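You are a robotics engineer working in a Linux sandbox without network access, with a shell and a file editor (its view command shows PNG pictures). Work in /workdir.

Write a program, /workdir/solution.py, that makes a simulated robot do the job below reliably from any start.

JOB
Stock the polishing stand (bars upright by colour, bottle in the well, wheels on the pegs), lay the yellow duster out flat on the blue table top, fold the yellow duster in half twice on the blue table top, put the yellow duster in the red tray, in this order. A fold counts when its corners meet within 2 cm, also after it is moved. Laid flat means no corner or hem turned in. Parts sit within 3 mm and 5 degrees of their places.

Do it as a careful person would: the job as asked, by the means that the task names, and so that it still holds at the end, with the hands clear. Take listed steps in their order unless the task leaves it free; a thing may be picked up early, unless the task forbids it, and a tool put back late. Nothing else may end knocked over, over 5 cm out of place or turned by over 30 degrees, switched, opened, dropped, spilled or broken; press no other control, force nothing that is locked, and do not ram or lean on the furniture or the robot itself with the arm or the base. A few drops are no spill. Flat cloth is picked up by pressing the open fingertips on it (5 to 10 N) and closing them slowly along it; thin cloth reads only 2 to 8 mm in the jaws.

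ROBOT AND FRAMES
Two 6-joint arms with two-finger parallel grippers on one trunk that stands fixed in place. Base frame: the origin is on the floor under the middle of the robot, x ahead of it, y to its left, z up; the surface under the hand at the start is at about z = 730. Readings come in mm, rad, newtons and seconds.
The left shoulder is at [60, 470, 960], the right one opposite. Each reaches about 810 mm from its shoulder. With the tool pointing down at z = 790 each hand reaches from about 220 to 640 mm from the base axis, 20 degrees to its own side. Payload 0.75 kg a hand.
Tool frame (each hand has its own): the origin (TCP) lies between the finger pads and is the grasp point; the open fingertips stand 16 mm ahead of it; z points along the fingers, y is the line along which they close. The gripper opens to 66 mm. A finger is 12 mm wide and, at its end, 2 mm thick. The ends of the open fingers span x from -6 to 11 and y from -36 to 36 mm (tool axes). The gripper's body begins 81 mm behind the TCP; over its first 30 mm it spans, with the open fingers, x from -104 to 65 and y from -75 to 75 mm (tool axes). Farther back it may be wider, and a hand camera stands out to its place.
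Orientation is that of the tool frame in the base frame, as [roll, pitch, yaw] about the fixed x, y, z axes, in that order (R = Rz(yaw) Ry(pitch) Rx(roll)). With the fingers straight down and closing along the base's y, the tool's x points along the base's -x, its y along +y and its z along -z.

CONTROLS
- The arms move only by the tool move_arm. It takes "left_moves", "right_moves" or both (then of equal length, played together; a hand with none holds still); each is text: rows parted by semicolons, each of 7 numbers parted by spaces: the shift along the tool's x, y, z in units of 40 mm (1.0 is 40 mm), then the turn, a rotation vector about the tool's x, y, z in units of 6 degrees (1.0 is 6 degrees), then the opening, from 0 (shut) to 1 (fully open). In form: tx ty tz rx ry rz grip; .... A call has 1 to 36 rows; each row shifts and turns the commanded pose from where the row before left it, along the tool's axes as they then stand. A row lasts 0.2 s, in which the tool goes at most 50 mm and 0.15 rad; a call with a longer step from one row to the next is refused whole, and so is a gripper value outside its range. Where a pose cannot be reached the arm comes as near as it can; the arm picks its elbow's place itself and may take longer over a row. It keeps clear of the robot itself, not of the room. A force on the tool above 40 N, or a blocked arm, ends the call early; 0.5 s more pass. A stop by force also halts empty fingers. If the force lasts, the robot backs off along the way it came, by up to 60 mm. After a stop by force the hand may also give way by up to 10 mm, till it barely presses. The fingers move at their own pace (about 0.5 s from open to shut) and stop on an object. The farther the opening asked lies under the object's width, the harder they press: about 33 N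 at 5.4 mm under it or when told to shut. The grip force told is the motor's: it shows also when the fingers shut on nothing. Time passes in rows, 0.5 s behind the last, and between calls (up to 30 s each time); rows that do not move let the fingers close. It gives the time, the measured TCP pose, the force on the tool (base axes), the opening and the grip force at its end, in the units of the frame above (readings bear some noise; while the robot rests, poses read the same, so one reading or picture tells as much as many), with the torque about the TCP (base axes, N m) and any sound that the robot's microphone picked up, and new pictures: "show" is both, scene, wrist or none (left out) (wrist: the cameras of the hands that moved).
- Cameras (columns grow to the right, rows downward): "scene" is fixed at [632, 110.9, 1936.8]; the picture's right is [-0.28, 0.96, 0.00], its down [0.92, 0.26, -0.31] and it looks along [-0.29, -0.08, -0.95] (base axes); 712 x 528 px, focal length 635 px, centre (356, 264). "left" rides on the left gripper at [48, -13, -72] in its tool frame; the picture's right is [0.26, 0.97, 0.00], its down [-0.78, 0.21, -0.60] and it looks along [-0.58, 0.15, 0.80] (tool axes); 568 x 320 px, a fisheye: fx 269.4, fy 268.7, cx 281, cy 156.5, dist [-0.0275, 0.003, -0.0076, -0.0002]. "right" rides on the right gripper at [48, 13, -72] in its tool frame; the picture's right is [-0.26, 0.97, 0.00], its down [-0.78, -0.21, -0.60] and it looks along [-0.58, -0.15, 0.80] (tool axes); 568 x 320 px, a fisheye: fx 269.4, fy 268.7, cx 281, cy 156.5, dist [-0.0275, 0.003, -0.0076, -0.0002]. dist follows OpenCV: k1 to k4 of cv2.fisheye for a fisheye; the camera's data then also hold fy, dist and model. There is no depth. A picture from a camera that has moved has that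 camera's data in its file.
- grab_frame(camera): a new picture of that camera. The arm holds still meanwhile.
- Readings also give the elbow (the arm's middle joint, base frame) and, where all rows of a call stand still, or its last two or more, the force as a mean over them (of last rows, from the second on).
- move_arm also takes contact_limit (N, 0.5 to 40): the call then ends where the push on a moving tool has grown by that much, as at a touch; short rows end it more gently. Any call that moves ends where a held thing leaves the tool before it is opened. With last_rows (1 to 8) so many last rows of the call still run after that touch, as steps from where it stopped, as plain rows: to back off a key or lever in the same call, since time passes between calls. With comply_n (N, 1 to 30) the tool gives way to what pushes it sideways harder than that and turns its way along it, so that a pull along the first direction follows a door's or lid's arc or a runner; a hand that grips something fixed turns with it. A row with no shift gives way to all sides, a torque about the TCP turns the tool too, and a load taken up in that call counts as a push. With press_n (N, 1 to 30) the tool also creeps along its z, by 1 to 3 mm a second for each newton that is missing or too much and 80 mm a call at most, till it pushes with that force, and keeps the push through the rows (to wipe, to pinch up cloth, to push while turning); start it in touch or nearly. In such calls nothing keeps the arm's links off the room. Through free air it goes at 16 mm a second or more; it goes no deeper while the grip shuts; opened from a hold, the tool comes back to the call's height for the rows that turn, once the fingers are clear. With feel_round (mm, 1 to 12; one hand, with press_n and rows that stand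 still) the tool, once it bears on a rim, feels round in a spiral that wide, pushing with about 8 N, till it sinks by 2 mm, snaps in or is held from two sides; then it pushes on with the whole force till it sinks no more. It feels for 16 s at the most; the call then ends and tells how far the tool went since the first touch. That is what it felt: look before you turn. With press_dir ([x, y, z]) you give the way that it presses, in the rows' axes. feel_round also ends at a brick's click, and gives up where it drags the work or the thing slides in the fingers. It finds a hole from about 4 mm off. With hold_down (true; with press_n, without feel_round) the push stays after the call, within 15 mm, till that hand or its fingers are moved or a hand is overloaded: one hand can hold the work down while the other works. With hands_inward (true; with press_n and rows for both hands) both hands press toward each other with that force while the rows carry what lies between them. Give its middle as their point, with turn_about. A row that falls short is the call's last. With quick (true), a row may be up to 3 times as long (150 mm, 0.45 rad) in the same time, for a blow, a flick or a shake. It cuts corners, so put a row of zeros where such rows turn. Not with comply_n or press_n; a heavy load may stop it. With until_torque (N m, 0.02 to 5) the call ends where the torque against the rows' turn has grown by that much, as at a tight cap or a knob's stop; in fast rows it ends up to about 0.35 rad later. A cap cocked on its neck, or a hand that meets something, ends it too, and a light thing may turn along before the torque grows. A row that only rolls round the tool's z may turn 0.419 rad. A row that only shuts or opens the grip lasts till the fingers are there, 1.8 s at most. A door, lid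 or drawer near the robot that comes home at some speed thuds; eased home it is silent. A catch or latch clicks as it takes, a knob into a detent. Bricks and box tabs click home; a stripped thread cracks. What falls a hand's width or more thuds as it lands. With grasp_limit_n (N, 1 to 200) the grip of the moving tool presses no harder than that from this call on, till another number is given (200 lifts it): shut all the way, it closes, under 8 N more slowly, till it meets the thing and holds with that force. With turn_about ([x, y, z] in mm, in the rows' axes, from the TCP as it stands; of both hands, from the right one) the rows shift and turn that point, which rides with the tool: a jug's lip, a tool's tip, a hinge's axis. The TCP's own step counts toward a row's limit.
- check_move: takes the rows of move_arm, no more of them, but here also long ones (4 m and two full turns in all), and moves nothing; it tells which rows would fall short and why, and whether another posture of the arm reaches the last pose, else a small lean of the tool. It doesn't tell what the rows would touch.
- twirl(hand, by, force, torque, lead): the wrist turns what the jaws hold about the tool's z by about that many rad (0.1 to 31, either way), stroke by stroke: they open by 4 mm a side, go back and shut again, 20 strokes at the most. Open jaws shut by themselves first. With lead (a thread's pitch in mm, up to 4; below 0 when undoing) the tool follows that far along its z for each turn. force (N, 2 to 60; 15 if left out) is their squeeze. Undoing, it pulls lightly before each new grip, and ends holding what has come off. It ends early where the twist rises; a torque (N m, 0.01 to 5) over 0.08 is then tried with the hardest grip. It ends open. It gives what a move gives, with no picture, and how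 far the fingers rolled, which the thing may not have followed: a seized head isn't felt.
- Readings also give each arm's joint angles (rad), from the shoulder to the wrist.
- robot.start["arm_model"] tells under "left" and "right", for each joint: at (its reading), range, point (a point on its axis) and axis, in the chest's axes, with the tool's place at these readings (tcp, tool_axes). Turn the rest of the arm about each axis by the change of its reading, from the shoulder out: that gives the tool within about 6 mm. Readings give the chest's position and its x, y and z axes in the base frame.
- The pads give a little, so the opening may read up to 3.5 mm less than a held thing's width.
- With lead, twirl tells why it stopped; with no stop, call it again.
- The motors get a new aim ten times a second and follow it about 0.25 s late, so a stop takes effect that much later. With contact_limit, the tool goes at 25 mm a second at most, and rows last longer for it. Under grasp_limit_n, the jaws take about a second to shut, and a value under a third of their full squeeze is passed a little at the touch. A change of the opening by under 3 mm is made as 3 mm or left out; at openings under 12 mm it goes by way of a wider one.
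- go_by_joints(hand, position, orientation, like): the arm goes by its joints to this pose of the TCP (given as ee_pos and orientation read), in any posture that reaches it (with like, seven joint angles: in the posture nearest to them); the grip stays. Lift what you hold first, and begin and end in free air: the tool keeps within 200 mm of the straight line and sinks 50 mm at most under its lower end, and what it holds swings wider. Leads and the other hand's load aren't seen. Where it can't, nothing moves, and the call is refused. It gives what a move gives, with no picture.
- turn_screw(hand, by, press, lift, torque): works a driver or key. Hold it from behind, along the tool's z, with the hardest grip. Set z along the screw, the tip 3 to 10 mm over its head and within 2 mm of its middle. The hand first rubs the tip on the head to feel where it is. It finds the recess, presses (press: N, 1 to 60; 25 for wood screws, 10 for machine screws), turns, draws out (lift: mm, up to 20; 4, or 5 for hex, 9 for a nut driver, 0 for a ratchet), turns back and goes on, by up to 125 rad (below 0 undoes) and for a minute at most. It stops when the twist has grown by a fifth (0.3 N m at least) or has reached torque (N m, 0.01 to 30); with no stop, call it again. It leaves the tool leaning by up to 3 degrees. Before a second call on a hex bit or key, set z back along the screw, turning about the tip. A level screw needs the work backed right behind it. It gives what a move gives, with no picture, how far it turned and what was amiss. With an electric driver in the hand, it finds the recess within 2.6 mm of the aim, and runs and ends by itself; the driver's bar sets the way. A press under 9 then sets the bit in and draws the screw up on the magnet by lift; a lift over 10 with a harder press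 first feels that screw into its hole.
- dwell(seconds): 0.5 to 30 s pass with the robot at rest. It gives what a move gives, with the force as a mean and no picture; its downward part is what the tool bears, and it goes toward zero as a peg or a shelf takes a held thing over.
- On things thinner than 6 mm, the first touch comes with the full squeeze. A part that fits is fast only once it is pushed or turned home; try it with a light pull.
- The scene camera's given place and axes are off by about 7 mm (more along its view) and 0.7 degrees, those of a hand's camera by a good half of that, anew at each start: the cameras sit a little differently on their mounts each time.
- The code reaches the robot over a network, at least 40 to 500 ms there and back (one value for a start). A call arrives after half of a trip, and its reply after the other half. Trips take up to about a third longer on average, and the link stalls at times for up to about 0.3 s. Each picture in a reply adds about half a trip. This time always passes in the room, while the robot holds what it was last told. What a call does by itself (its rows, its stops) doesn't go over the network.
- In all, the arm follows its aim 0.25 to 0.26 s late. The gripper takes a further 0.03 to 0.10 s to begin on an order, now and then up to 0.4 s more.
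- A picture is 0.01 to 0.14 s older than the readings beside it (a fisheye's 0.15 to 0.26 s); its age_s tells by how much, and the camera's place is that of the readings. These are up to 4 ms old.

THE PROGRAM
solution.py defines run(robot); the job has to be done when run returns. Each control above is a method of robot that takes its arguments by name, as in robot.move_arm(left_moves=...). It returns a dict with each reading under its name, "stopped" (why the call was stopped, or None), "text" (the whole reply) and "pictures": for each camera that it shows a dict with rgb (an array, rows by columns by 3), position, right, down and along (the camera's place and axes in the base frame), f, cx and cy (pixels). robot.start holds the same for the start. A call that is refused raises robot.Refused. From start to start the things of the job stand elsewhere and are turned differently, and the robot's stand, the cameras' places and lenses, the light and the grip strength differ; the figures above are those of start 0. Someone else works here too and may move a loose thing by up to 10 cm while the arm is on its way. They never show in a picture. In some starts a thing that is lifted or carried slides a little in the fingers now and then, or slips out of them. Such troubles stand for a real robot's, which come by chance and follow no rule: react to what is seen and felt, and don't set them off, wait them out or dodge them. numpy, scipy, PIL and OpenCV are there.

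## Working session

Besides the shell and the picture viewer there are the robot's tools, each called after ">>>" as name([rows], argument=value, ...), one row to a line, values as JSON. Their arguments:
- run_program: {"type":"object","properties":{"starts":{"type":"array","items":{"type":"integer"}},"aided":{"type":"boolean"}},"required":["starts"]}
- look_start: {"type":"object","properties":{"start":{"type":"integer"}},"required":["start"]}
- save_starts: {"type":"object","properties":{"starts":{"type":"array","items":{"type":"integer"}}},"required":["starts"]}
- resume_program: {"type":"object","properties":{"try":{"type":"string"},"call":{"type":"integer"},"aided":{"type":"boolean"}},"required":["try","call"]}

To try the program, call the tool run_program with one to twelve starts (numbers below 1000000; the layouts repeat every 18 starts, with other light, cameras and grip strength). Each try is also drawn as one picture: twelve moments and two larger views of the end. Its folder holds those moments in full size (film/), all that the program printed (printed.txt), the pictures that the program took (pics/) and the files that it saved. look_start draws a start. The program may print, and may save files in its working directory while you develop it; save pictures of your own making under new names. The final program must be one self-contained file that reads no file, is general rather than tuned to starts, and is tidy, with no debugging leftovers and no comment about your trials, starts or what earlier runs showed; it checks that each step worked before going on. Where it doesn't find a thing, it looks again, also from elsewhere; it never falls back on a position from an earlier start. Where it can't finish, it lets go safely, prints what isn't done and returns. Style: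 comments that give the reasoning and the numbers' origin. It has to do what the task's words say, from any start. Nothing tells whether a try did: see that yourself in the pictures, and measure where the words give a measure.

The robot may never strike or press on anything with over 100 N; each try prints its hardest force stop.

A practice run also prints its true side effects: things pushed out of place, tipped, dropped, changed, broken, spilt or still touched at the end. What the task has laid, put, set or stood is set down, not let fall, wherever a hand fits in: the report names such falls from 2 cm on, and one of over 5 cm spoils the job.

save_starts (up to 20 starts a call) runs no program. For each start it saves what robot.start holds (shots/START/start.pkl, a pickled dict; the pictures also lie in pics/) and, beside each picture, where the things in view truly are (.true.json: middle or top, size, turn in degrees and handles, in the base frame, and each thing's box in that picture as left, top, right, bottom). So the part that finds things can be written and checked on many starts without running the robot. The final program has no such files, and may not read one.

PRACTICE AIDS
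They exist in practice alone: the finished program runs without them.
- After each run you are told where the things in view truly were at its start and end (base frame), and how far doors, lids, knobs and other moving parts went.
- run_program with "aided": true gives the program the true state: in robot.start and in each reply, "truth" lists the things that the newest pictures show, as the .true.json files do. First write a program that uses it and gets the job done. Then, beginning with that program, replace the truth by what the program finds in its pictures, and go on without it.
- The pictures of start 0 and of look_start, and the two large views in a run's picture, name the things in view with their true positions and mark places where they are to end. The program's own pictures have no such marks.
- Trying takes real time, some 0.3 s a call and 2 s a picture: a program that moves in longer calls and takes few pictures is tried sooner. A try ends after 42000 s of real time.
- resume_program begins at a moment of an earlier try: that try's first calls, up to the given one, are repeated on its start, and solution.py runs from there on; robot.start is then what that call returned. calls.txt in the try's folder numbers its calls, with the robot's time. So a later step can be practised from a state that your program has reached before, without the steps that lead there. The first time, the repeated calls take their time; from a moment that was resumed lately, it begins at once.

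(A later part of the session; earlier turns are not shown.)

```bash
cd /workdir && rm -rf /tmp/src_178 && cp -r src /tmp/src_178 && python3 - <<'E'
import re
p='src/70_duster.py'; s=open(p).read()
old=s[s.index("    def smooth(self, cloth):"):s.index("            out = unit(corner - cloth.middle)\n            options = [(*option, arm) for arm in self.arms\n                       for option in self.pinch_options(arm, corner - 24")]
s=s.replace(old,'''    def stretch(self, cloth):
        """Draw out the ripples that would make a fold run askew: press near each slack corner and pull outward."""
        for corner in cloth.slack_corners():
''')
s=s.replace("Rotate, Smooth, and","Rotate, Stretch, and")
s=s.replace('if flat and done.endswith("S"):','if flat and (done.endswith("S") or not len(cloth.slack_corners())):')
s=s.replace("self.smooth(cloth)","self.stretch(cloth)")
s=s.replace("STANDING = 8.0                          # a corner whose point stands higher turns in again as the duster is laid or folded",
            "STANDING = 16.5                         # with its point this high that flap is nearly upright, and turns in again at a touch")
s=s.replace("MOVES = 180 ","MOVES = 300 ")
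open(p,'w').write(s)
p='src/80_fold.py'; s=open(p).read()
s=s.replace('''        # The arc is 2 mm slack, lest it drag the lower half. It ends 5 mm far: on the way to the tray the top layer slips back by 10.
        radius, goal = HALF - depth - 2, at(hinge - (HALF - depth + 5) * left, 20)''','''        # The arc is 2 mm slack, lest it drag the lower half. It ends 8 mm far, since the arm falls 4 mm short
        # and on the way to the tray the top layer slips back by 10.
        radius, goal = HALF - depth - 2, at(hinge - (HALF - depth + 8) * left, 20)''')
open(p,'w').write(s)
E
grep -n "def folded" -A10 src/55_cloth.py; grep -n "def corner_gap" -A40 src/55_cloth.py; cat build.py; cat src/00_head.py | head -60
```

```text
196:    def folded(self, length):
197-        """Whether the outline is a neat rectangle, half the duster's side by `length`. A fold's bend takes up to 5 mm,
198-        and layers that miss each other by 2 cm add 1 cm or more."""
199-        size = np.sort(self.frame()[2])
200-        excess = (size / (SIDE / 2, length) - 1) * SIDE / 2
201-        return -11 < excess.min() and excess.max() < 10 and self.area > 0.93 * size.prod() and self.shortfalls().max() < 18
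202-
203-    def tip(self, corner, out):
204-        """The outline's point, near where a corner is expected, that lies farthest `out`."""
205-        near = self.outline[self.free & (norm(self.outline - corner) < 70)]
206-        if not len(near):
228:    def corner_gap(self, corner, out):
229-        """How far apart the tips of the layers lie at a corner, as far as they show."""
230-        points, tip = self.outline, self.tip(corner, out)
231-        bends = cross(unit(points - np.roll(points, 2, 0)), unit(np.roll(points, -2, 0) - points))
232-        sharp = (bends > 0.6) & (bends >= np.roll(bends, 1)) & (bends >= np.roll(bends, -1))
233-        legs = [rot_z(turn * DEG)[:2, :2] @ out for turn in (135, -135)]
234-        top = tip + sum(self.top_edge(tip, inward, along) * inward for inward, along in itertools.permutations(legs))
235-        free = self.free & np.roll(self.free, 3) & np.roll(self.free, -3)
236-        found = np.vstack([tip, top, points[sharp & free & (norm(points - tip) < 36)]])
237-        self.found = found  # dbg
238-        return norm(found[:, None] - found).max()
239-
240-
241-def sides_of(corners):
242-    return norm(corners - np.roll(corners, -1, 0))
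243-
244-
245-def cloth_in(view, height=2.0):
246-    """The duster as a picture shows it, taken to lie so high over the table; None if it doesn't show."""
247-    # The arms are known only roughly by their poses. Better, all that is neither duster nor table hides something.
248-    known, view.clear = view.clear, np.ones_like(view.clear)
249-    yellow, (u, v) = view.painted("yellow"), (view.chroma - view.reference).transpose(2, 0, 1)
250-    yellow |= grown(grown(yellow, 14), -14) & (v < -0.37) & (v < -u)       # the sheen on a crest is paler
251-    view.clear = known | grown(grown(yellow | (v - u > -0.2) & (view.light > 22), 2), -2)
252-    found = blobs(grown(grown(yellow, 2), -2), 300)
253-    return Cloth(view, found[0], height) if found else None
import sys,glob,re
parts=sorted(glob.glob('/workdir/src/*.py'))
txt='\n\n'.join(open(p).read().strip('\n')+'\n' for p in parts)
open('/workdir/dev/lib.py','w').write(txt)
if len(sys.argv)>1:
    txt+='\n\n'+open('/workdir/dev/debug.py').read()+'\n\n'+open(sys.argv[1]).read()
else:
    txt='\n'.join(l for l in txt.split('\n') if not (l.endswith('# dbg') or re.match(r'\s*(note|cloth_truth|checkpoint|spy_corner)\(',l)))
    compile(txt,'solution','exec')
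open('/workdir/solution.py','w').write(txt)
"""Stock the polishing stand, spread the duster, fold it twice and put it in the tray.

Lengths are mm, angles rad, poses in the base frame unless a name says otherwise.
"""
import copy
import itertools
from contextlib import suppress

import cv2
import numpy as np
from scipy.ndimage import gaussian_filter1d, map_coordinates, median_filter
from scipy.optimize import least_squares
from scipy.spatial.transform import Rotation

TABLE_Z = 730.0
TABLE_HALF = np.array([240.0, 500.0])
PLATFORM_X, PLATFORM_Z = 182.0, 836.0   # front edge and top of the slab that carries the arms
TIP = 16.0                              # the fingertips stand this far ahead of the TCP
FULL_OPEN = 66.0
UP = np.array([0.0, 0.0, 1.0])
DOWN = np.diag([-1.0, 1.0, -1.0])       # fingers down, closing along y, hand camera on the robot's side
DEG = np.pi / 180


class Failed(Exception):
    """A step could not be done."""


def rot_z(angle):
    c, s = np.cos(angle), np.sin(angle)
    return np.array([[c, -s, 0.0], [s, c, 0.0], [0.0, 0.0, 1.0]])


def rot_y(angle):
    c, s = np.cos(angle), np.sin(angle)
    return np.array([[c, 0.0, s], [0.0, 1.0, 0.0], [-s, 0.0, c]])


def rot(vector):
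    return cv2.Rodrigues(np.asarray(vector, float))[0]


def rotvec(matrix):
    return Rotation.from_matrix(matrix).as_rotvec()


def wrap(angle, period=2 * np.pi):
    return (angle + period / 2) % period - period / 2


def unit(vector):
    return vector / (np.linalg.norm(vector, axis=-1, keepdims=True) + 1e-12)


def norm(vector):
    return np.linalg.norm(vector, axis=-1)


def at(xy, height):
    """The point that lies `height` over the table at xy."""
```

```bash
cd /workdir && cat dev/t161.py | head -50; python3 dev/t161.py 174 | cut -c1-260 | head -50
```

```text
import glob,re,sys
for d in sorted(glob.glob('/workdir/runs/%s_*'%sys.argv[1])):
    o=[]
    for l in open(d+'/out.txt'):
        m=re.match(r'\[(\d+) (\d+)s (\d+)w\] (.*)',l)
        if not m: continue
        n,t,w,x=m.groups()
        if x.startswith('DOING'): o.append(('!' if x[-2]=='!' else '')+x[-1])
        elif x.startswith('UNFOLDING'): o.append(x[-1].lower())
        elif x.startswith('NOT FLAT'): o.append('~')
        elif x.startswith('= _ordered'): o.append('\n     F1@%s %s %s'%(n,re.search(r'GAP (.*?\]) ',x).group(1).replace(' ',''),x[-5:].strip()[0]))
        elif x.startswith('= fold_second') or x.startswith('= into_tray'): o.append(' %s@%s %s'%('F2' if 'second' in x else 'TR',n,re.sub(r'\s+',' ',x[x.index('GAP')+4:]).replace('short ','s').replace('fill ','').replace('True','T').replace('False','F')))
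        elif x.startswith('LAYERS fold_second') or x.startswith('LAYERS into_tray'): o.append(' {%s}'%x.split(' ',2)[2].split(' top')[0])
        elif x.startswith('GAP SEEN'): o.append(' <%d>'%float(x.split()[-1]))
        elif x.startswith('ONE LAYER'): o.append(' ONE')
    print(d[-3:],''.join(o))
254 TRWFLILIOILILIS
     F1@453 [(9,5),(46,46)] T <5> <0> F2@472 [47 47] [148. 151.] s8 0.988 1 T {37,-29,2 33,-26,4 33,-25,8} <6> TR@486 [13 8] [148. 150.] s7 0.996 -3 T {5,-2,2 5,1,4 4,6,11} <7>
255 TWF!ITWFLS
     F1@459 [(109,109),(85,78)] FL!S
     F1@532 [(109,109),(85,78)] T <9> <0> F2@551 [(109, 109), (85, 78)] [147. 146.] s5 0.999 3 T {0,0,0 87,247,-2 -37,136,31} <10> TR@565 [(109, 109), (85, 78)] [151. 148.] s7 0.997 -3 T {0,0,0 87,247,-2 -37,136,31} <13>
256 TTTFLIS~LIS~OILILIORIWIS~LIS
     F1@784 [(15,14),(7,7)] T <19> <1> F2@803 [13 13] [148. 147.] s9 0.994 2 T {2,2,1 4,-6,9 -7,1,8} <15>
257 TWFLIL!IS
     F1@446 [(14,11),(10,3)] T <11> <6> F2@465 [22 12] [146. 148.] s6 0.999 1 T {4,2,5 5,0,7 -5,7,20} <16>rwrlS
     F1@593 [(10,9),(14,4)] T <9> <3> F2@612 [15 13] [149. 148.] s19 0.989 2 F {2,1,2 7,-11,7 2,-8,9}rwTTLIS~
258 TWFIWS
     F1@304 [(5,5),(7,7)] T <2> <8> F2@321 [10 9] [151. 151.] s9 0.995 2 T {4,1,1 8,-3,5 6,3,7} <7> TR@335 [9 8] [151. 150.] s5 0.997 -2 T {2,-2,2 6,-3,4 3,4,7} <9>
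259 TTTRWTWWWLWFIF!LS
     F1@508 [(10,9),(12,4)] T <2> <2> ONE F2@523 [(10, 9), (11, 4)] [148. 292.] s7 0.992 1 F {6,-7,3 0,269,35 -2,272,25} F2@534 [12 12] [150. 148.] s6 0.997 0 T {5,-7,3 10,4,2 6,4,5} <15> TR@548 [23 22] [153. 151.] s13 0.995 -1 T {4,-4,3 13,16,-3 11,17,1} <22>
260 TWFLS
     F1@323 [(8,2),(16,14)] T <9> <3> F2@342 [73 71] [147. 148.] s7 0.995 4 T {1,-2,9 2,-4,17 -43,51,30} <44>rwRWTTTFIWIS
     F1@578 [(10,9),(19,18)] T <4> <8> F2@597 [26 22] [148. 148.] s8 0.998 1 T {8,-4,3 3,17,17 -2,4,22} <20>rw!rrrl
261 TFLISLIS~OILS!LFLS
     F1@563 [(25,21),(8,4)] T <2> <4> F2@582 [43 43] [150. 157.] s12 0.995 2 F {16,-16,0 21,-37,0 18,-32,5}rw!l
262 TTT!TWRWWTTRW!WILIOILIS
     F1@591 [(19,19),(8,8)] T <14> <3> F2@606 [(20, 18), (8, 7)] [147. 266.] s10 0.996 -1 F {-2,-7,-2 -1,239,16 7,255,24}
263 TTW!RTWILISOILIFIL!L!LLFLIOLS
     F1@715 [(21,6),(17,9)] T <6> <5> F2@734 [28 22] [149. 148.] s9 0.985 1 T {5,6,8 -17,2,4 -4,14,24} <12> TR@748 [35 26] [149. 148.] s20 0.982 -3 F {3,2,0 1,-1,9 -2,25,24}
264 TTWLIS
     F1@301 [(6,2),(10,10)] T <12> <2> F2@320 [16 11] [148. 148.] s7 0.997 -1 T {9,-5,0 9,-2,13 5,5,12} <11> TR@334 [35 34] [149. 152.] s15 0.997 -1 T {8,-4,1 7,1,16 14,29,10} <28>tRTWTRTTWI!IFIS
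     F1@568 [(14,5),(10,3)] T <7> <2> F2@587 [27 9] [149. 149.] s10 0.993 2 T {4,-2,7 3,4,24 -1,5,27} <15> TR@602 [25 17] [149. 150.] s13 0.994 2 T {2,-3,7 2,-3,15 3,14,21} <20>tR
265 TT!T!TRWTWFLS
     F1@386 [(14,11),(6,2)] T <1> <3> F2@405 [19 18] [146. 198.] s7 0.913 1 F {-8,9,10 -6,17,5 -4,199,-4}rwRRTWRWLILLIOI
```

```bash
cd /workdir && cat dev/main_u.py; cat dev/job_u.txt; grep -n "def checkpoint" -A32 dev/debug.py; grep -n "def report" -A28 dev/folds.py; cat dev/t169.py; python3 dev/t169.py 174 173 | cut -c1-200; grep -n "^\[3[23][0-9] " runs/174_start264/out.txt | cut -c1-200
```

```text
def hems_cross(cloth, tip, out):
    offsets = cloth.outline[cloth.free] - tip
    depth, aside = -offsets @ out, offsets @ left_of(out)
    fits = [np.polyfit(depth[m], aside[m], 1) for side in (1, -1) for m in [(24 < depth) & (depth < 50) & (np.abs(side * aside - depth) < 25)]]
    d = (fits[1][1] - fits[0][1]) / (fits[0][0] - fits[1][0])
    w = np.polyval(fits[0] - fits[1], 37) / 2
    return tip + (w - 37) * out + np.polyval(fits[0] + fits[1], 37) / 2 * left_of(out)
def eye2(w, arm, pose, corner, out, look=True):
    p = w.corner_point(arm, pose, corner, out) if look else None
    if not look: w.fly(arm, eyeing(pose, out)[1], opening=SPAN); w.look(arm)
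    a = np.array(true(w, 'yellow duster')[0]['own_corners']); a = a[norm(a[:, :2] - corner).argmin()]
    note('EYE', None if p is None else np.round(p - (0, 0, 730), 1), 'true', a - (0, 0, 730))
    return p, a
def tru(w, arm, corner, tag, pic=True):
    if not pic: return
    w.look(arm); a = np.array(true(w, 'yellow duster')[0]['own_corners']); a = a[norm(a - tips(arm)).argmin()]
    note(' ', tag, 'w %.1f' % arm.width, 'tips', np.round(tips(arm) - (0, 0, 730), 1), 'corner', a - (0, 0, 730), 'in tool', np.round(arm.pose.inv()(a) - PINCH, 1))
def bend(pose, out, stations):
    turned = [(at(pose(PINCH)[:2] - step * out, height), rot(angle * DEG * np.r_[left_of(out), 0]) @ pose.R) for step, height, angle in paced(stations, 14)]
    return [Pose(point - R @ PINCH, R) for point, R in turned]
def trial(w, corner, out, z=5.5, inside=0, stations=None, pic=True, least=7, span=32, look=False):
    arm, pose, pitch = w.flap_grip(corner, out); w.park(w.other(arm))
    tip, a = eye2(w, arm, pose, corner, out, look); point = a if tip is None else tip
    if a[2] - 730 < least: return False
    if z < 0: z = point[2] - 730 + z - (pose(PINCH)[2] - 735.5)
    grip = pose.moved(np.r_[point[:2] - (inside + max(25.0, FLAP ** 2 - (point[2] - 731) ** 2) ** 0.5) * out - pose(PINCH)[:2], z - 5.5])
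    w.go(arm, hovering(grip, 30), grip, speed=12, opening=span); w.settle({arm: grip}, 0.8)
    tru(w, arm, corner, 'open', pic)
    w.hold_still({arm: closing(span, 5)}, len(closing(span, 5)), grasp_limit_n=200)
    note('  shut %.1f' % arm.width, np.round(tips(arm) - grip(PINCH), 1), 'pitch', round(pitch / DEG)); tru(w, arm, corner, 'shut', pic)
    path = bend(grip, out, stations) if stations else bending_back(grip, out, pitch)
    cols = w.obstacles(); note('  clear', round(min(cols.clearance(p(hand_points(6))) for p in path)), round(min(map(arm.room, path)), 2))
    w.play({arm: path}); tru(w, arm, corner, 'far', pic)
    w.play({arm: path[:1:-1] + [grip.moved(np.r_[2 * out, 8]), grip.moved(np.r_[8 * out, 3])]}); w.let_go(arm)
    return True
def A(u, h, p): return [(0, 9, 0), (6, 25, 0), (.33 * u, h, .3 * p), (.66 * u, h + 8, .7 * p), (u, h, p)]
def run(robot):
    w = restore(Folder, robot, resumed(robot))
    try:
        cloth = w.duster(); cloth_truth(w, 'start')
        C = {k: (c, unit(c - cloth.middle)) for k, s in dict(NL=(-1, 1), NR=(-1, -1), FL=(1, 1), FR=(1, -1)).items() for c in [max(cloth.quad(), key=lambda c: c @ s)]}
        exec(open('/workdir/dev/job_u.txt').read(), globals(), dict(w=w, c=cloth, C=C))
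    except Exception:
        note(traceback.format_exc()[-400:])
note('TRY grip only'); trial(w,*C['NL'],z=-2,stations=[(0,12,0),(0,16,0),(3,22,0),(3,30,0)],pic=False,least=4)
for z,a in ((-4,(105,50,25)),(-2,(105,50,25)),(-2,(105,50,35))):
    note('TRY',z,a)
    if not trial(w,*C['NL'],z=z,stations=A(*a),pic=True,least=4): break
37:def checkpoint(w, tag=''):
38-    note('CHECKPOINT', tag)
39-    d = {k: v for k, v in w.__dict__.items() if k not in ('robot', 'sightings', 'left', 'right', 'arms')}
40-    _P(open('ck%03d.pkl' % _STATE['n'], 'wb')).dump(dict(w=d, arms={a.name: a.__dict__ for a in w.arms}, n=_STATE['n'], truth=w.robot.truth))
41-def restore(cls, robot, path):
42-    w = cls.__new__(cls); w.robot = Spy(robot); w.left = Arm.__new__(Arm); w.right = Arm.__new__(Arm); w.arms = (w.left, w.right); w.sightings = []
43-    class U(pickle.Unpickler):
44-        def persistent_load(s, i): return Pose(i[1], i[2]) if i[0] == 'Pose' else getattr(w, i[1]) if i[0] == 'Arm' else Part(i[1], Pose(i[2], i[3])) if i[0] == 'Part' else None
45-    d = U(open(path, 'rb')).load(); w.__dict__.update(d['w'])
46-    for k, v in d['arms'].items(): getattr(w, k).__dict__.update(v)
47-    for a in w.arms: a.senses = np.where([1, 0, 0, 1, 0, 1], -np.sign(a.shoulder[1]), 1); a.strayed = False
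48-    _STATE['n'] = d['n']
49-    if not w.robot.truth: w.robot.truth = d['truth']
50-    return w
51-def resumed(robot):
52-    """The checkpoint, of those named in dev/resume.txt, that fits the state in which this run begins."""
53-    if robot.start['time'] < 0.5: return None
54-    class U(pickle.Unpickler):
55-        def persistent_load(s, i): return i
56-    def miss(path):
57-        d = U(open(path, 'rb')).load()
58-        return sum(norm(d['arms'][n]['read_pose'][1] - robot.start[n + '_ee_pos']) for n in ('left', 'right'))
59-    paths = ['/workdir/runs/' + l.strip() for l in open('/workdir/dev/resume.txt') if l.strip()]
60-    best = min(paths, key=miss); note('resumed', best, miss(best))
61-    return best
62-def true(w, name): return [t for t in (w.robot.truth or []) if t['name'] == name]
63-def cloth_truth(w, tag=''):
64-    if tag in ('tent', 'sheet', 'laid') or tag.endswith('!'): w.look()
65-    t = true(w, 'yellow duster')
66-    if not t: note(tag, 'no cloth truth'); return None
67-    c = np.array(t[0]['own_corners']); c[:, 2] -= 730
68-    note(tag, 'CLOTH', c.astype(int).tolist(), 'top', t[0]['top_z'] - 730, 'open', t[0].get('lies_open'))
69-    return c
import glob,re,sys
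for r in sys.argv[1:]:
  for d in sorted(glob.glob('/workdir/runs/%s_*'%r)):
    try: L=open(d+'/out.txt').read().split('\n')
    except: continue
    prev=None; sc=[]
    for l in L:
        m=re.match(r'\[(\d+) (\d+)s (\d+)w\] (.*)',l)
        if not m: continue
        n,t,w,x=m.groups()
        if x.startswith('LAYERS fold_second'): prev=x.split(' ',2)[2]; sc=[]
        elif x.startswith('scoop'): sc.append(x.split()[1])
        elif x.startswith('LAYERS into_tray'): print(r,d[-3:],n,'|',prev,'|',x.split(' ',2)[2],'|',len(sc))
174 254 486 | 37,-29,2 33,-26,4 33,-25,8 top 19 | 5,-2,2 5,1,4 4,6,11 top 18 | 1
174 255 565 | 0,0,0 87,247,-2 -37,136,31 top 45 | 0,0,0 87,247,-2 -37,136,31 top 45 | 1
174 258 335 | 4,1,1 8,-3,5 6,3,7 top 16 | 2,-2,2 6,-3,4 3,4,7 top 18 | 1
174 259 548 | 5,-7,3 10,4,2 6,4,5 top 21 | 4,-4,3 13,16,-3 11,17,1 top 26 | 1
174 263 748 | 5,6,8 -17,2,4 -4,14,24 top 25 | 3,2,0 1,-1,9 -2,25,24 top 29 | 1
174 264 334 | 9,-5,0 9,-2,13 5,5,12 top 32 | 8,-4,1 7,1,16 14,29,10 top 35 | 1
174 264 602 | 4,-2,7 3,4,24 -1,5,27 top 28 | 2,-3,7 2,-3,15 3,14,21 top 26 | 1
173 242 337 | 3,-1,10 -2,-3,13 -6,3,13 top 32 | 3,-1,10 -1,-2,13 -6,4,13 top 32 | 3
173 242 361 | 3,-1,10 -2,-3,13 -6,3,13 top 32 | 3,-1,10 -1,-3,13 -5,3,13 top 32 | 6
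173 242 385 | 3,-1,10 -2,-3,13 -6,3,13 top 32 | 3,-1,10 -1,-3,13 -6,4,14 top 32 | 9
173 242 409 | 3,-1,10 -2,-3,13 -6,3,13 top 32 | 3,-1,11 -1,-2,13 -5,4,14 top 32 | 12
173 243 310 | 8,0,2 11,-7,3 5,3,19 top 20 | 3,-4,1 7,-8,3 3,10,17 top 26 | 1
173 243 538 | 4,-1,2 5,-11,8 5,-10,9 top 18 | 3,0,2 6,-2,7 8,3,8 top 19 | 1
173 244 379 | 2,2,1 5,-11,11 -3,-5,17 top 19 | 0,-1,2 2,-7,12 -6,2,17 top 23 | 1
173 245 433 | 1,-1,2 -2,-3,18 0,0,20 top 21 | 0,-2,2 0,-2,18 5,7,19 top 24 | 1
173 247 420 | 20,-17,0 22,-12,0 25,-6,4 top 15 | 5,-3,1 10,2,1 20,21,3 top 25 | 1
173 249 357 | 6,-1,1 14,2,1 12,8,6 top 19 | 3,-3,1 15,3,1 18,18,7 top 24 | 1
181:[320 737s 874w] = fold_second [[78, -77, 1], [78, -74, 14], [74, -67, 13], [69, -72, 1]] top 32 GAP [16 11] [148. 148.] short 7 fill 0.997 -1 True
182:[320 737s 874w] LAYERS fold_second 9,-5,0 9,-2,13 5,5,12 top 32
183:[320 737s 874w] CHECKPOINT 
184:[322 744s 878w] PACKET [322] [449.1, -43.0] [0.697, -0.717] [5.0] [0.3490658503988659]
185:[322 744s 878w] GAP SEEN 11.90
186:[325 754s 883w] scoop 3.00 0.40 15.08 15.46
187:[334 782s 925w] = into_tray [[79, -79, 6], [78, -74, 21], [85, -45, 15], [71, -75, 5]] top 35 GAP [35 34] [149. 152.] short 15 fill 0.997 -1 True
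188:[334 782s 925w] LAYERS into_tray 8,-4,1 7,1,16 14,29,10 top 35
189:[334 782s 925w] CHECKPOINT 
190:[336 786s 928w] PACKET [336] [410.4, 234.6] [0.7, -0.714] [9.0] [0.3490658503988659]
191:[336 786s 928w] GAP SEEN 28.51
```

```bash
cd /workdir && cat > dev/main_s.py <<'E'
P = eval(open('/workdir/dev/job_s.txt').read())
def _scoop(self, fold, ahead, height, pitch):
    pitch = P.get('pitch', pitch / DEG) * DEG
    arm, out, widths = self.left, np.r_[left_of(ahead), 0], np.r_[GAPE + 4, closing(GAPE + 4, 4)]
    path = [gaping(tips_at(at(fold, height) + (gap * np.cos(pitch) - np.interp(gap, (13, 32), (P['end'], P['first']))) * out, angle_of(ahead), -8 * DEG, -pitch), gap)
            for gap in widths.clip(13)]
    note("scoop", P, widths)
    self.fly(arm, path[0].raised(60), opening=widths[0])
    self.go(arm, path[0].raised(4), speed=15)
    self.settle({arm: path[0]})
    if P.get('pics'): self.look(arm); cloth_truth(self, 'open')
    self.play({arm: path[1:]}, {arm: widths[1:]})
    note('shut', arm.width, tips(arm) - at(fold, 0))
    if P.get('pics'): self.look(arm); cloth_truth(self, 'shut')
Folder.scoop = _scoop
_let = Folder.let_go
def _let2(self, *a):
    if P.get('pics') and holding(self.left): self.look(); cloth_truth(self, 'laid, held'); note(tips(self.left))
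    return _let(self, *a)
Folder.let_go = _let2
def run(robot):
    w = restore(Folder, robot, resumed(robot))
    try:
        cloth = w.duster(3 * LAYER); report(w, 'fold_second', cloth, True)
        w.into_tray(cloth); w.release()
        cloth = w.duster(3 * LAYER + TRAY_FLOOR); report(w, 'into_tray', cloth, w.is_stowed(cloth))
    except Exception:
        note(traceback.format_exc()[-400:])
E
echo "dict(first=22,end=34,pics=1)" > dev/job_s.txt
printf '174_start264/ck320.pkl\n174_start259/ck534.pkl\n173_start249/ck343.pkl\n' > /tmp/r.txt; ls runs/174_start264/ck32* runs/174_start259/ck53* runs/173_start249/ck34* runs/170_start228/ck32*; cat dev/resume.txt; head -2 /tmp/r.txt >> dev/resume.txt; ./b.sh main_s; grep -n "def let_go" -A22 src/60_hands.py; grep -n "def closing" -A8 src/60_hands.py
```

```text
runs/170_start228/ck322.pkl
runs/173_start249/ck343.pkl
runs/174_start259/ck534.pkl
runs/174_start264/ck320.pkl
170_start228/ck218.pkl
263:    def let_go(self, *arms):
264-        self.hold_still({arm: 24.0 for arm in arms}, 2)
265-        self.play({arm: line(arm.pose, hovering(arm.pose, FLIGHT), 15) for arm in arms})
48:def closing(span, step):
49-    """Openings, one for each row, that shut the jaws slowly. They take no small steps under 12 mm."""
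50-    return np.r_[np.linspace(span, 13, int(span / step) - 1)[1:], 0, 0]
51-
52-
53-def angle_of(way):
54-    return np.arctan2(way[1], way[0])
55-
56-
```

>>> resume_program(try="174_start264", call=320, aided=true)

```text
start 264: the program ran to its end; ended at 767 s after 13 calls; force stops 0; side effects: none; picture: runs/179_start264/film.png
truly, at the start (base frame, mm): compound bar middle [317.0, -146.0, 766.0], turned -97.0 degrees; compound bar middle [318.0, -277.0, 766.0], turned -119.0 degrees; compound bar middle [337.0, -82.0, 766.0], turned 106.0 degrees; felt wheel middle [254.0, -140.0, 739.0], turned -4.0 degrees; felt wheel middle [236.0, -265.0, 739.0], turned 100.0 degrees; felt wheel middle [296.0, -342.0, 739.0], turned 86.0 degrees; polish bottle middle [274.0, -411.0, 770.0], turned 124.0 degrees; yellow duster middle [437.0, 41.0, 744.0], its own corners [[463.0, 10.0, 731.0], [443.0, -96.0, 733.0], [366.0, 31.0, 746.0], [494.0, 161.0, 731.0]], 28% lying open; blue table top top [393.0, 30.0, 730.0], turned 90.0 degrees; red tray top [350.0, 325.0, 734.0], turned 90.0 degrees; red tray middle [350.0, 325.0, 742.0], turned -90.0 degrees; brown spares box lid flap middle [328.0, -637.0, 731.0], turned to 0.0 degrees (shut 90.0, open 0.0)
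truly, at the end (base frame, mm): compound bar middle [462.0, -192.0, 774.0], turned -89.0 degrees; compound bar middle [461.0, -253.0, 774.0], turned -89.0 degrees; compound bar middle [462.0, -312.0, 774.0], turned 90.0 degrees; felt wheel middle [401.0, -280.0, 747.0], turned -3.0 degrees; felt wheel middle [400.0, -196.0, 747.0], turned -112.0 degrees; felt wheel middle [401.0, -364.0, 747.0], turned 66.0 degrees; polish bottle middle [461.0, -380.0, 778.0], turned 159.0 degrees; yellow duster middle [353.0, 316.0, 739.0], its own corners [[428.0, 236.0, 737.0], [429.0, 263.0, 746.0], [425.0, 270.0, 745.0], [420.0, 239.0, 735.0]], 27% lying open; blue table top top [393.0, 30.0, 730.0], turned 90.0 degrees; red tray top [350.0, 325.0, 734.0], turned 90.0 degrees; brown spares box lid flap middle [328.0, -637.0, 731.0], turned to 0.0 degrees (shut 90.0, open 0.0); brown spares box left lid wing middle [232.0, -735.0, 731.0], turned to 0.0 degrees (shut 90.0, open 0.0); brown spares box lid middle [328.0, -738.0, 731.0], turned to 0.0 degrees (shut 90.0, open 0.0); brown spares box right lid wing middle [424.0, -735.0, 731.0], turned to 0.0 degrees (shut 90.0, open 0.0); white tray middle [92.0, 632.0, 740.0], turned 0.0 degrees; brown spares box back wall middle [328.0, -845.0, 731.0], turned to -0.0 degrees (shut 90.0, open 0.0)
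truly, parts that move: brown spares box lid flap turns from 90 (shut) to 0 (open) degrees: 0 at the start, 0 to 0 on the way, 0 at the end; brown spares box left lid wing turns from 90 (shut) to 0 (open) degrees: 0 at the start, 0 to 0 on the way, 0 at the end; brown spares box lid turns from 90 (shut) to 0 (open) degrees: 0 at the start, 0 to 0 on the way, 0 at the end; brown spares box right lid wing turns from 90 (shut) to 0 (open) degrees: 0 at the start, 0 to 0 on the way, 0 at the end; brown spares box back wall turns from 90 (shut) to 0 (open) degrees: -0 at the start, -0 to -0 on the way, -0 at the end; brown spares box left back ear turns from 90 (shut) to 0 (open) degrees: 0 at the start, 0 to 0 on the way, 0 at the end
```

```bash
cd /workdir && cat runs/179_*/out.txt | cut -c1-220; ls runs/179_*/pics | tail
```

```text
[0 0s 665w] resumed /workdir/runs/174_start264/ck320.pkl 0.54
[321 0s 666w] = fold_second [[78, -77, 1], [78, -74, 14], [74, -67, 13], [69, -72, 1]] top 32 GAP [16 11] [148. 148.] short 7 fill 0.997 -1 True
[321 0s 666w] LAYERS fold_second 9,-5,0 9,-2,13 5,5,12 top 32
[321 0s 666w] CHECKPOINT 
[321 0s 666w] scoop {'first': 22, 'end': 34, 'pics': 1} [44.  40.6 37.1 33.7 30.2 26.8 23.3 19.9 16.4 13.   0.   0. ]
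[325 745s 671w] open CLOTH [[453, -46, 1], [453, -43, 14], [449, -36, 13], [444, -41, 1]] top 32.00 open 0.27
[326 753s 687w] shut 4.10 [  1.2 -28.3   7.9]
[327 753s 688w] shut CLOTH [[453, -66, 2], [454, -52, 14], [450, -46, 12], [444, -61, 1]] top 33.00 open 0.25
[329 760s 705w] laid, held CLOTH [[428, 236, 7], [429, 264, 17], [425, 271, 16], [420, 239, 5]] top 29.00 open 0.27
[329 760s 705w] [340.6 386.9 750.9]
[333 766s 712w] = into_tray [[80, -83, 7], [82, -56, 16], [78, -48, 15], [72, -79, 5]] top 26 GAP [35 34] [149. 159.] short 6 fill 0.995 3 False
[333 766s 712w] LAYERS into_tray 8,-3,2 9,24,11 5,31,10 top 26
[333 766s 712w] CHECKPOINT 
369_scene.json
369_scene.png
373_left.json
373_left.png
375_left.json
375_left.png
377_scene.json
377_scene.png
381_scene.json
381_scene.png
```

```bash
cd /workdir && python3 -c "
import cv2,numpy as np
d='runs/179_start264/pics/'
a=[cv2.resize(cv2.imread(d+n),None,fx=1.6,fy=1.6) for n in ('373_left.png','375_left.png')]
cv2.imwrite('/tmp/v.png',np.vstack(a))"; tail -14 runs/179_start264/calls.txt | cut -c1-150
```

```text
320 737.2 s grab_frame
321 737.5 s grab_frame
322 742.2 s move_arm
323 744.0 s move_arm
324 744.9 s move_arm
325 745.1 s grab_frame
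326 753.2 s move_arm
327 753.4 s grab_frame
328 759.9 s move_arm
329 760.1 s grab_frame
330 761.5 s move_arm
331 763.9 s move_arm
332 766.4 s move_arm
333 766.7 s grab_frame
```

View /tmp/v.png

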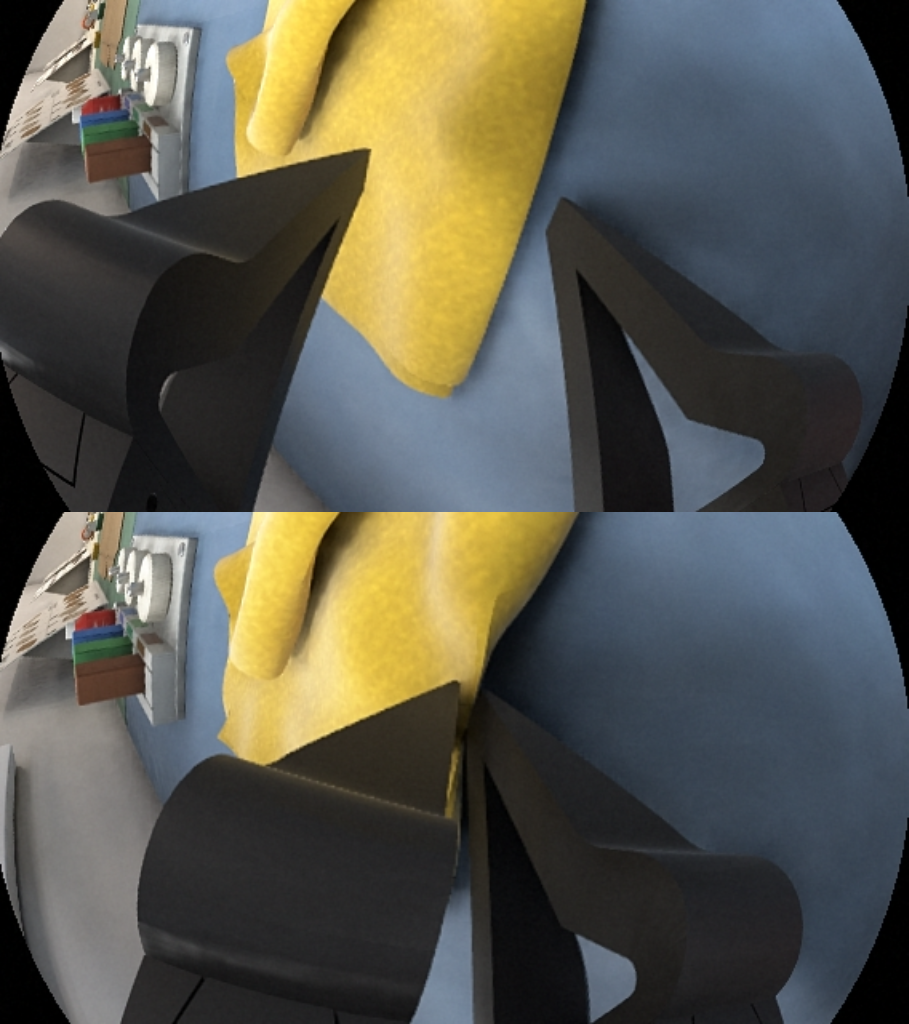

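```bash
cd /workdir && sed -n 1,47p src/60_hands.py; sed -n 95,200p src/60_hands.py; grep -n "def press" -A22 src/*.py | head -40
```

```text
# ---------------------------------------------------------------- pinching and carrying cloth

PINCH = np.array([TIP_X, 0.0, TIP])     # where the fingertips meet, in the tool frame
SPAN = 36.0                             # the opening with which a pinch begins; from less the cloth slips out
PRESS = 6.0                             # N; with the joints' friction the fingertips then press about 9
TILTS = np.arange(-24, 79, 3) * DEG
# Corner points of the hand: its bracket, the room that this needs as it comes down, rails, camera, wrist and fingers.
HAND_SHAPE = np.vstack([box_points(-104, 0, -42, 42, -111, -81), box_points(-118, 0, -42, 42, -240, -111),
                        box_points(-28, 28, -75, 75, -111, -81), box_points(30, 72, -34, 34, -110, -61),
                        box_points(-45, 45, -45, 45, -260, -140), box_points(-2, 9, -20, 20, TIP, TIP)])


class Lost(Failed):
    """The duster is out of sight, or a hand did not get it, or no longer has it."""

    def __str__(self):
        return "it was lost from sight or from the hand"


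def tips_at(point, heading, lean=0.0, pitch=0.0, roll=0.0):
    """A hand with its fingertips at a point, and the ridge in its jaws along `heading`. The fingers swing from
    straight down by `lean` along the ridge, which leaves the jaws level, and then by `pitch` to its left."""
    R = rot(pitch * rot_z(heading)[:, 0]) @ hand_turn(heading, lean) @ rot_z(-roll)
    return Pose(point - R @ PINCH, R)


def reaching(arm, point, heading, least=-np.inf, roll=0.0):
    """Such poses for each of the TILTS in the arm's plane, with no less lean than `least`."""
    off = bearing(arm, point) - heading
    leans = np.maximum(least, np.arcsin(np.sin(TILTS) * np.cos(off)))
    pitches = np.arctan(np.tan(TILTS) * np.sin(off))
    return [tips_at(point, heading, lean, pitch, roll) for lean, pitch in zip(leans, pitches)]


def least_lean(apart):
    """Hands that face each other have to lean apart by so much, or their brackets meet."""
    return min(36 * DEG, (255 - apart) * 0.22 * DEG)


def tips(arm):
    return arm.pose(PINCH)


def holding(arm):
    return 0.8 < arm.width < 16         # empty jaws read 0, a pinch of the duster 2 and more


    marks = lengths[-1] * np.r_[0, eased(lengths[-1] / speed)]
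    return np.array([np.interp(marks, lengths, column) for column in np.transpose(stations)]).T


def flinging(end, way, start, run, length):
    """The points, one for each row, at which the fingertips fling out what hangs `length` below them, and lay it down.

    Let straight down, its lower end would as likely turn under as not. So the hands go along `way` for half of its
    swing, from `start` to `run` beyond the `end`, and drop as it whips out ahead of them. Then they draw it back, slowly
    lest it slide on. The numbers are those that opened the worst curled ends in a model of a hanging chain.
    """
    low = 0.54 * length
    swing = [(start, length + 40), (0.47 * start + 0.53 * run, length + 22), (run, length + 40), (run - 32, min(length, low + 122))]
    drag = paced([(run - 46, low), (0.56 * (run - 46), 0.8 * low), (0.24 * (run - 46), 0.45 * low), (8, 24), (0, 9)], 28)
    return [at(end + step * way, height) for step, height in [*swing, *drag]]


class Pincher(Stocker):
    rolls = None                        # by how much each hand, as it pinched, was turned from facing the other

    def carried(self, arm, options, quick_rows):
        """A path through one of each row's poses: it tilts the hand as little and as smoothly as the reach and
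        the things around allow. The first row of `options` is where the hand stands."""
        offs = np.array([rotvec(arm.pose.R @ pose.R.T) for pose in options[0]])
        first = np.argmin(norm(offs))
        columns, body = self.obstacles(), hand_points(8)
        change, calm_rows = np.abs(TILTS - TILTS[:, None]), len(options) - 1 - quick_rows
        totals, rows, choices, joints = 9 * change[first], [], [], []
        for k, poses in enumerate(options[1:], 1):
            askew = rot(offs[first] * max(0.0, 1 - k / max(12, 0.6 * calm_rows)))     # what the hand is turned otherwise goes out on the way
            rows.append([Pose(pose(PINCH) - askew @ pose.R @ PINCH, askew @ pose.R) for pose in poses])
            joints.append(np.array([arm.solve(pose) for pose in rows[-1]]))
            rooms = np.minimum(joints[-1] - arm.low, arm.high - joints[-1]).min(1)
            gaps = np.array([min(columns.clearance(pose(body)), pose(HAND_BODY)[:, 2].min() - TABLE_Z) for pose in rows[-1]])
            steps = change + 99 * (change > (7 if k <= calm_rows else 19) * DEG)
            if k > calm_rows:           # a joint turns 0.4 rad in a row; for more, the row lasts longer
                steps = steps + 20 * (np.abs(joints[-1][:, None] - joints[-2]).max(2) - 0.36).clip(0)
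            choices.append((totals + steps).argmin(1))
            totals = (totals + steps).min(1) + 0.3 * np.abs(TILTS) + 100 * (0.05 - rooms).clip(0) + 0.3 * (15 - gaps).clip(0)
            totals += (0.75 - joints[-1][:, 2]).clip(0)     # with the elbow bent less, under 2 cm of reach are left
        path, k = [], totals.argmin()
        for poses, choice in zip(rows[::-1], choices[::-1]):
            path.insert(0, poses[k])
            k = choice[k]
        gap, room = min(columns.clearance(pose(body)) for pose in path), min(arm.room(pose) for pose in path)  # dbg
        if gap < 8 or room < 0: note("CARRY TIGHT", arm.name, gap, room)  # dbg
        return path

    def carry(self, arm, points, heading=None, speed=22.0, fling=()):
        """Take the fingertips through the points, and then through those of a `fling`, one in each row.
        By the last of the former the hand is turned to `heading`, or else in line with the arm."""
        points = paced([tips(arm), *points], speed)
        near, far = bearing(arm, points[0]), bearing(arm, points[-1])
        headings = np.linspace(near + wrap(heading_of(arm.pose) - near),
                               far + (0.0 if heading is None else wrap(heading - far)), len(points))
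        rows = [*zip(points, headings), *((point, headings[-1]) for point in fling)]
        self.bear({arm: self.carried(arm, [reaching(arm, *row) for row in rows], len(fling))}, len(fling))

    def carry_both(self, middles, apart, speed=22.0, toe=0.0, fling=(), slope=0.0):
        """The same for the middle between both hands' fingertips. By the second point the hands are so far apart
        and side by side, the line between them rising to the left by the angle `slope`. With `toe` they turn
        the ends of what they hold away from the robot."""
        left, right = tips(self.left), tips(self.right)
        undone = np.maximum(0.0, 1 - np.arange(len(middles) + 1) / 2)
        yaws, spans = undone * wrap(angle_of(left - right) - np.pi / 2), apart + undone * (norm(left - right) - apart)
        slopes = slope + undone * (np.arcsin(unit(left - right)[2]) - slope)
        stations = [*paced(np.c_[[(left + right) / 2, *middles], 200 * yaws, slopes, spans], speed),     # a turn counts 200 mm a rad
                    *((*point, 0.0, slope, apart) for point in fling)]
        paths = {arm: self.carried(arm, [
            reaching(arm, (x, y, z) + side * span / 2 * rot_z(turn / 200) @ (0, np.cos(rise), np.sin(rise)), turn / 200 - side * np.pi / 2,
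                     least_lean(span), self.rolls[arm.name] - side * toe)
            for x, y, z, turn, rise, span in stations], len(fling))
            for arm, side in zip(self.arms, (1, -1))}
        gap = min(hands_gaps([a], [b]).min() for a, b in zip(*paths.values()))  # dbg
        if gap < 10: note("HANDS TIGHT", gap)  # dbg
        self.bear(paths, len(fling))

    def bear(self, paths, quick_rows=0):
        """Play paths, their last rows in a quick call, and make sure that the hands still hold."""
        count = len(next(iter(paths.values()))) - quick_rows
        for part, options in [(slice(count), {})] + [(slice(count, None), {"quick": True})] * (quick_rows > 0):
            if self.play({arm: path[part] for arm, path in paths.items()}, **options):
                raise Lost
            self.check_hold(*paths)

    def check_hold(self, *arms):
        if not all(holding(arm) for arm in arms):
            raise Lost

    def pinch_options(self, arm, spot, along, turns, span):
        """(cost, pose) for the ways to pinch at a spot, with the ridge turned from the direction `along` by
        one of `turns`. Upright and unturned is best."""
        columns, ahead, options = self.obstacles(), bearing(arm, spot), []
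        # Nothing else may stand between the fingertips either.
        points = np.vstack([hand_points(span), spaced((TIP_X, TIP_X), (-span / 2, span / 2), (TIP, TIP))])
        for turn, flip in itertools.product(np.multiply(turns, DEG), (0, np.pi)):
            heading = angle_of(along) + turn + flip
            off = abs(wrap(heading - ahead))
            for lean in np.arange(-36, 37, 6) * DEG if off < 150 * DEG else ():
                pose = tips_at(at(spot, 0), heading, lean)
                if min(arm.room(pose), arm.room(hovering(pose, 75))) > 0.02:
                    gap = min(columns.clearance(pose(points)), columns.clearance(hovering(pose, 75)(points)))
                    if gap > 4:
                        options.append((1.5 * abs(lean) + lean ** 2 + abs(turn) + 0.25 * off - min(gap, 20) / 20, pose))
        return options

src/10_arm.py:224:    def press(self, arm, force, way):
src/10_arm.py-225-        """Creep straight down, by about `way` mm, till the hand pushes with `force`."""
src/10_arm.py-226-        rows = min(36, int(max(0.0, way) / 3.2) + 4)        # through the air it creeps 16 mm a second
src/10_arm.py-227-        self.play({arm: [arm.pose.raised(-1.5)] * rows}, pressing=True,
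src/10_arm.py-228-                  press_n=force, press_dir=list(arm.aim_R.T @ -UP))
src/10_arm.py-229-
src/10_arm.py-230-    def settle(self, goals, within=1.2, tries=3):
src/10_arm.py-231-        """Correct what friction has left between the hands and their goals."""
src/10_arm.py-232-        for _ in range(tries):
src/10_arm.py-233-            off = {arm: [goal] for arm, goal in goals.items()
src/10_arm.py-234-                   if norm((arm.pose.p - goal.p) * [1, 1, 0.5]) > within}
src/10_arm.py-235-            if not off:
src/10_arm.py-236-                return
src/10_arm.py-237-            self.play(off)
```

```bash
cd /workdir && sed -n 208,262p src/60_hands.py; sed -n 239,250p src/70_duster.py
```

```text
                           for cost, pose in options]) for arm, options in zip(self.arms, (lefts, rights))]
        lefts, rights = ([pose for _, pose in options] for options in (lefts, rights))
        totals = costs[0][:, None] + costs[1] + 99 * (hands_gaps(lefts, rights) < 15) + abs(turn) / 2
        for i, k in zip(*np.unravel_index(totals.argsort(axis=None), totals.shape)):
            if totals[i, k] > 50 or abs(turn) > 112 * DEG:
                return None
            # Closer than 65 mm the robot takes the arms to meet.
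            if min(forearm_gap(self.left, lefts[i], rights[k]), forearm_gap(self.right, rights[k], lefts[i])) > 70:
                return totals[i, k], lefts[i], rights[k]
        return None

    def pinch_both(self, left, right, span=SPAN, together=False):
        """Pinch at both poses, the nearer one first, since the other arm reaches over it. Returns their distance.

        Closing `together`, both hands press before either draws the duster out of shape.
        """
        facing = angle_of(left(PINCH) - right(PINCH))
        self.rolls = {"left": heading_of(left) - facing - np.pi, "right": heading_of(right) - facing}
        for arm, pose in sorted(zip(self.arms, (left, right)), key=lambda pair: pair[1].p[0]):
            if together:
                self.touch(arm, pose.moved(-skid(arm, pose.p)), span, PRESS)
            else:
                self.pinch(arm, pose, span)
        if together:
            # Meanwhile they draw apart a little, or the ridge between them would come out crooked.
            rows = {arm: [(side * 0.6 * rot_z(facing)[:, 0], np.zeros(3), width, arm.side) for width in closing(span, 5)]
                    for arm, side in zip(self.arms, (1, -1))}
            if self.send(rows, {"grasp_limit_n": 200}):
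                self.hold_still({arm: 0 for arm in self.arms}, 2)       # the ridge shifting in the jaws can stop them
            note("pinched both", self.left.width, self.right.width)
            self.check_hold(*self.arms)
        return norm(tips(self.left) - tips(self.right))

    def touch(self, arm, pose, span, force):
        """Come down on the table at a pose, the fingers `span` apart."""
        if pose is None or self.fly(arm, hovering(pose, 75), opening=span) or self.go(arm, hovering(pose, 18), speed=15):
            raise Lost
        self.play({arm: [pose.raised(9)]})
        self.press(arm, force, 8)
        note("pressed", arm.name, tips(arm), arm.pose.p - pose.p, arm.force, "heading", heading_of(pose) / DEG, "lean", np.arccos(min(1, -pose.R[2, 2])) / DEG)

    def stroke(self, arm, path, widths, force):
        """Go through a path on the table while the fingertips keep pressing."""
        self.play({arm: path}, {arm: widths}, pressing=True, press_n=force, press_dir=list(arm.aim_R.T @ -UP), grasp_limit_n=200)

    def pinch(self, arm, pose, span=SPAN):
        """Press the open fingertips on the table at a pose and close them."""
        self.touch(arm, pose, span, PRESS)
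        widths = closing(span, 6)
        self.stroke(arm, [arm.pose] * len(widths), widths, PRESS)
        note("pinched", arm.name, arm.pose.p - pose.p, arm.force, arm.width)
        self.check_hold(arm)
        if arm.width < 1.3:             # only the hem's very edge, which would slip out in the air
            raise Lost

        for arm, (out, spots) in itertools.product(self.arms, places + [(X, [(cloth.middle, X), (cloth.middle, Y)])]):
            options = [option for spot, way in spots for option in self.pinch_options(arm, spot, way, (-10, 0, 10), SPAN + deeper)]
            if options:
                break
        # The tip is to go in front, and the wrist has to be able to turn it there.
        turn = self.trail_course() - angle_of(out)
        pose = min(options, key=lambda option: option[0] + abs(wrap(heading_of(option[1]) + turn + 45 * DEG)), default=(0, None))[1]
        self.pinch(arm, pose, SPAN + deeper)
        if arm is self.left:
            self.lay_trail(-45 * DEG + np.clip(wrap(heading_of(pose) + turn + 45 * DEG), -0.8, 0.8))
        else:                           # only fetch it
            self.carry(arm, [tips(arm) + 380 * UP, at(self.bed - (60, 60), 380)])
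```

```bash
cd /workdir && python3 - <<'E'
s=open('dev/main_s.py').read()
s=s.replace("Folder.scoop = _scoop",'''def _pin(self, fold, ahead, height, pitch):
    arm, out, widths = self.left, left_of(ahead), closing(P['span'], 5)
    level = tips_at(at(fold, 0), angle_of(ahead), -8 * DEG).R
    self.touch(arm, self.pinning(at(fold - P['D'] * out, 4), level, out, P['span'], P['step']), P['span'], P['F'])
    pin = arm.pose(PINCH) - P['span'] / 2 * arm.pose.R[:, 1] * np.sign(arm.pose.R[:2, 1] @ out)
    note('pin', P, pin - at(fold, 0))
    if P.get('pics'): self.look(arm); cloth_truth(self, 'open')
    self.stroke(arm, [self.pinning(pin, level, out, max(width, 6), P['step']) for width in widths], widths, P['F'])
    note('shut', arm.width, tips(arm) - at(fold, 0), arm.force)
    if P.get('pics'): self.look(arm); cloth_truth(self, 'shut')
Folder.scoop = _pin if 'D' in P else _scoop
if 'D' in P: SCOOPS = [(0, 20)]''')
open('dev/main_s.py','w').write(s)
E
echo "dict(D=18,span=38,step=4,F=4,pics=1)" > dev/job_s.txt; ./b.sh main_s
```

```text
(no output)
```

>>> resume_program(try="174_start264", call=320, aided=true)

```text
start 264: the program ran to its end; ended at 764 s after 14 calls; force stops 0; side effects: none; picture: runs/180_start264/film.png
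truly, at the start (base frame, mm): compound bar middle [317.0, -146.0, 766.0], turned -97.0 degrees; compound bar middle [318.0, -277.0, 766.0], turned -119.0 degrees; compound bar middle [337.0, -82.0, 766.0], turned 106.0 degrees; felt wheel middle [254.0, -140.0, 739.0], turned -4.0 degrees; felt wheel middle [236.0, -265.0, 739.0], turned 100.0 degrees; felt wheel middle [296.0, -342.0, 739.0], turned 86.0 degrees; polish bottle middle [274.0, -411.0, 770.0], turned 124.0 degrees; yellow duster middle [437.0, 41.0, 744.0], its own corners [[463.0, 10.0, 731.0], [443.0, -96.0, 733.0], [366.0, 31.0, 746.0], [494.0, 161.0, 731.0]], 28% lying open; blue table top top [393.0, 30.0, 730.0], turned 90.0 degrees; red tray top [350.0, 325.0, 734.0], turned 90.0 degrees; red tray middle [350.0, 325.0, 742.0], turned -90.0 degrees; brown spares box lid flap middle [328.0, -637.0, 731.0], turned to 0.0 degrees (shut 90.0, open 0.0)
truly, at the end (base frame, mm): compound bar middle [462.0, -192.0, 774.0], turned -89.0 degrees; compound bar middle [461.0, -253.0, 774.0], turned -89.0 degrees; compound bar middle [462.0, -312.0, 774.0], turned 90.0 degrees; felt wheel middle [401.0, -280.0, 747.0], turned -3.0 degrees; felt wheel middle [400.0, -196.0, 747.0], turned -112.0 degrees; felt wheel middle [401.0, -364.0, 747.0], turned 66.0 degrees; polish bottle middle [461.0, -380.0, 778.0], turned 159.0 degrees; yellow duster middle [357.0, 317.0, 739.0], its own corners [[435.0, 250.0, 735.0], [435.0, 254.0, 750.0], [447.0, 295.0, 739.0], [425.0, 251.0, 735.0]], 27% lying open; blue table top top [393.0, 30.0, 730.0], turned 90.0 degrees; red tray top [350.0, 325.0, 734.0], turned 90.0 degrees; brown spares box lid flap middle [328.0, -637.0, 731.0], turned to 0.0 degrees (shut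 90.0, open 0.0); brown spares box left lid wing middle [232.0, -735.0, 731.0], turned to 0.0 degrees (shut 90.0, open 0.0); brown spares box lid middle [328.0, -738.0, 731.0], turned to 0.0 degrees (shut 90.0, open 0.0); brown spares box right lid wing middle [424.0, -735.0, 731.0], turned to 0.0 degrees (shut 90.0, open 0.0); white tray middle [92.0, 632.0, 740.0], turned 0.0 degrees; brown spares box back wall middle [328.0, -845.0, 731.0], turned to -0.0 degrees (shut 90.0, open 0.0)
truly, parts that move: brown spares box lid flap turns from 90 (shut) to 0 (open) degrees: 0 at the start, 0 to 0 on the way, 0 at the end; brown spares box left lid wing turns from 90 (shut) to 0 (open) degrees: 0 at the start, 0 to 0 on the way, 0 at the end; brown spares box lid turns from 90 (shut) to 0 (open) degrees: 0 at the start, 0 to 0 on the way, 0 at the end; brown spares box right lid wing turns from 90 (shut) to 0 (open) degrees: 0 at the start, 0 to 0 on the way, 0 at the end; brown spares box back wall turns from 90 (shut) to 0 (open) degrees: -0 at the start, -0 to -0 on the way, -0 at the end
```

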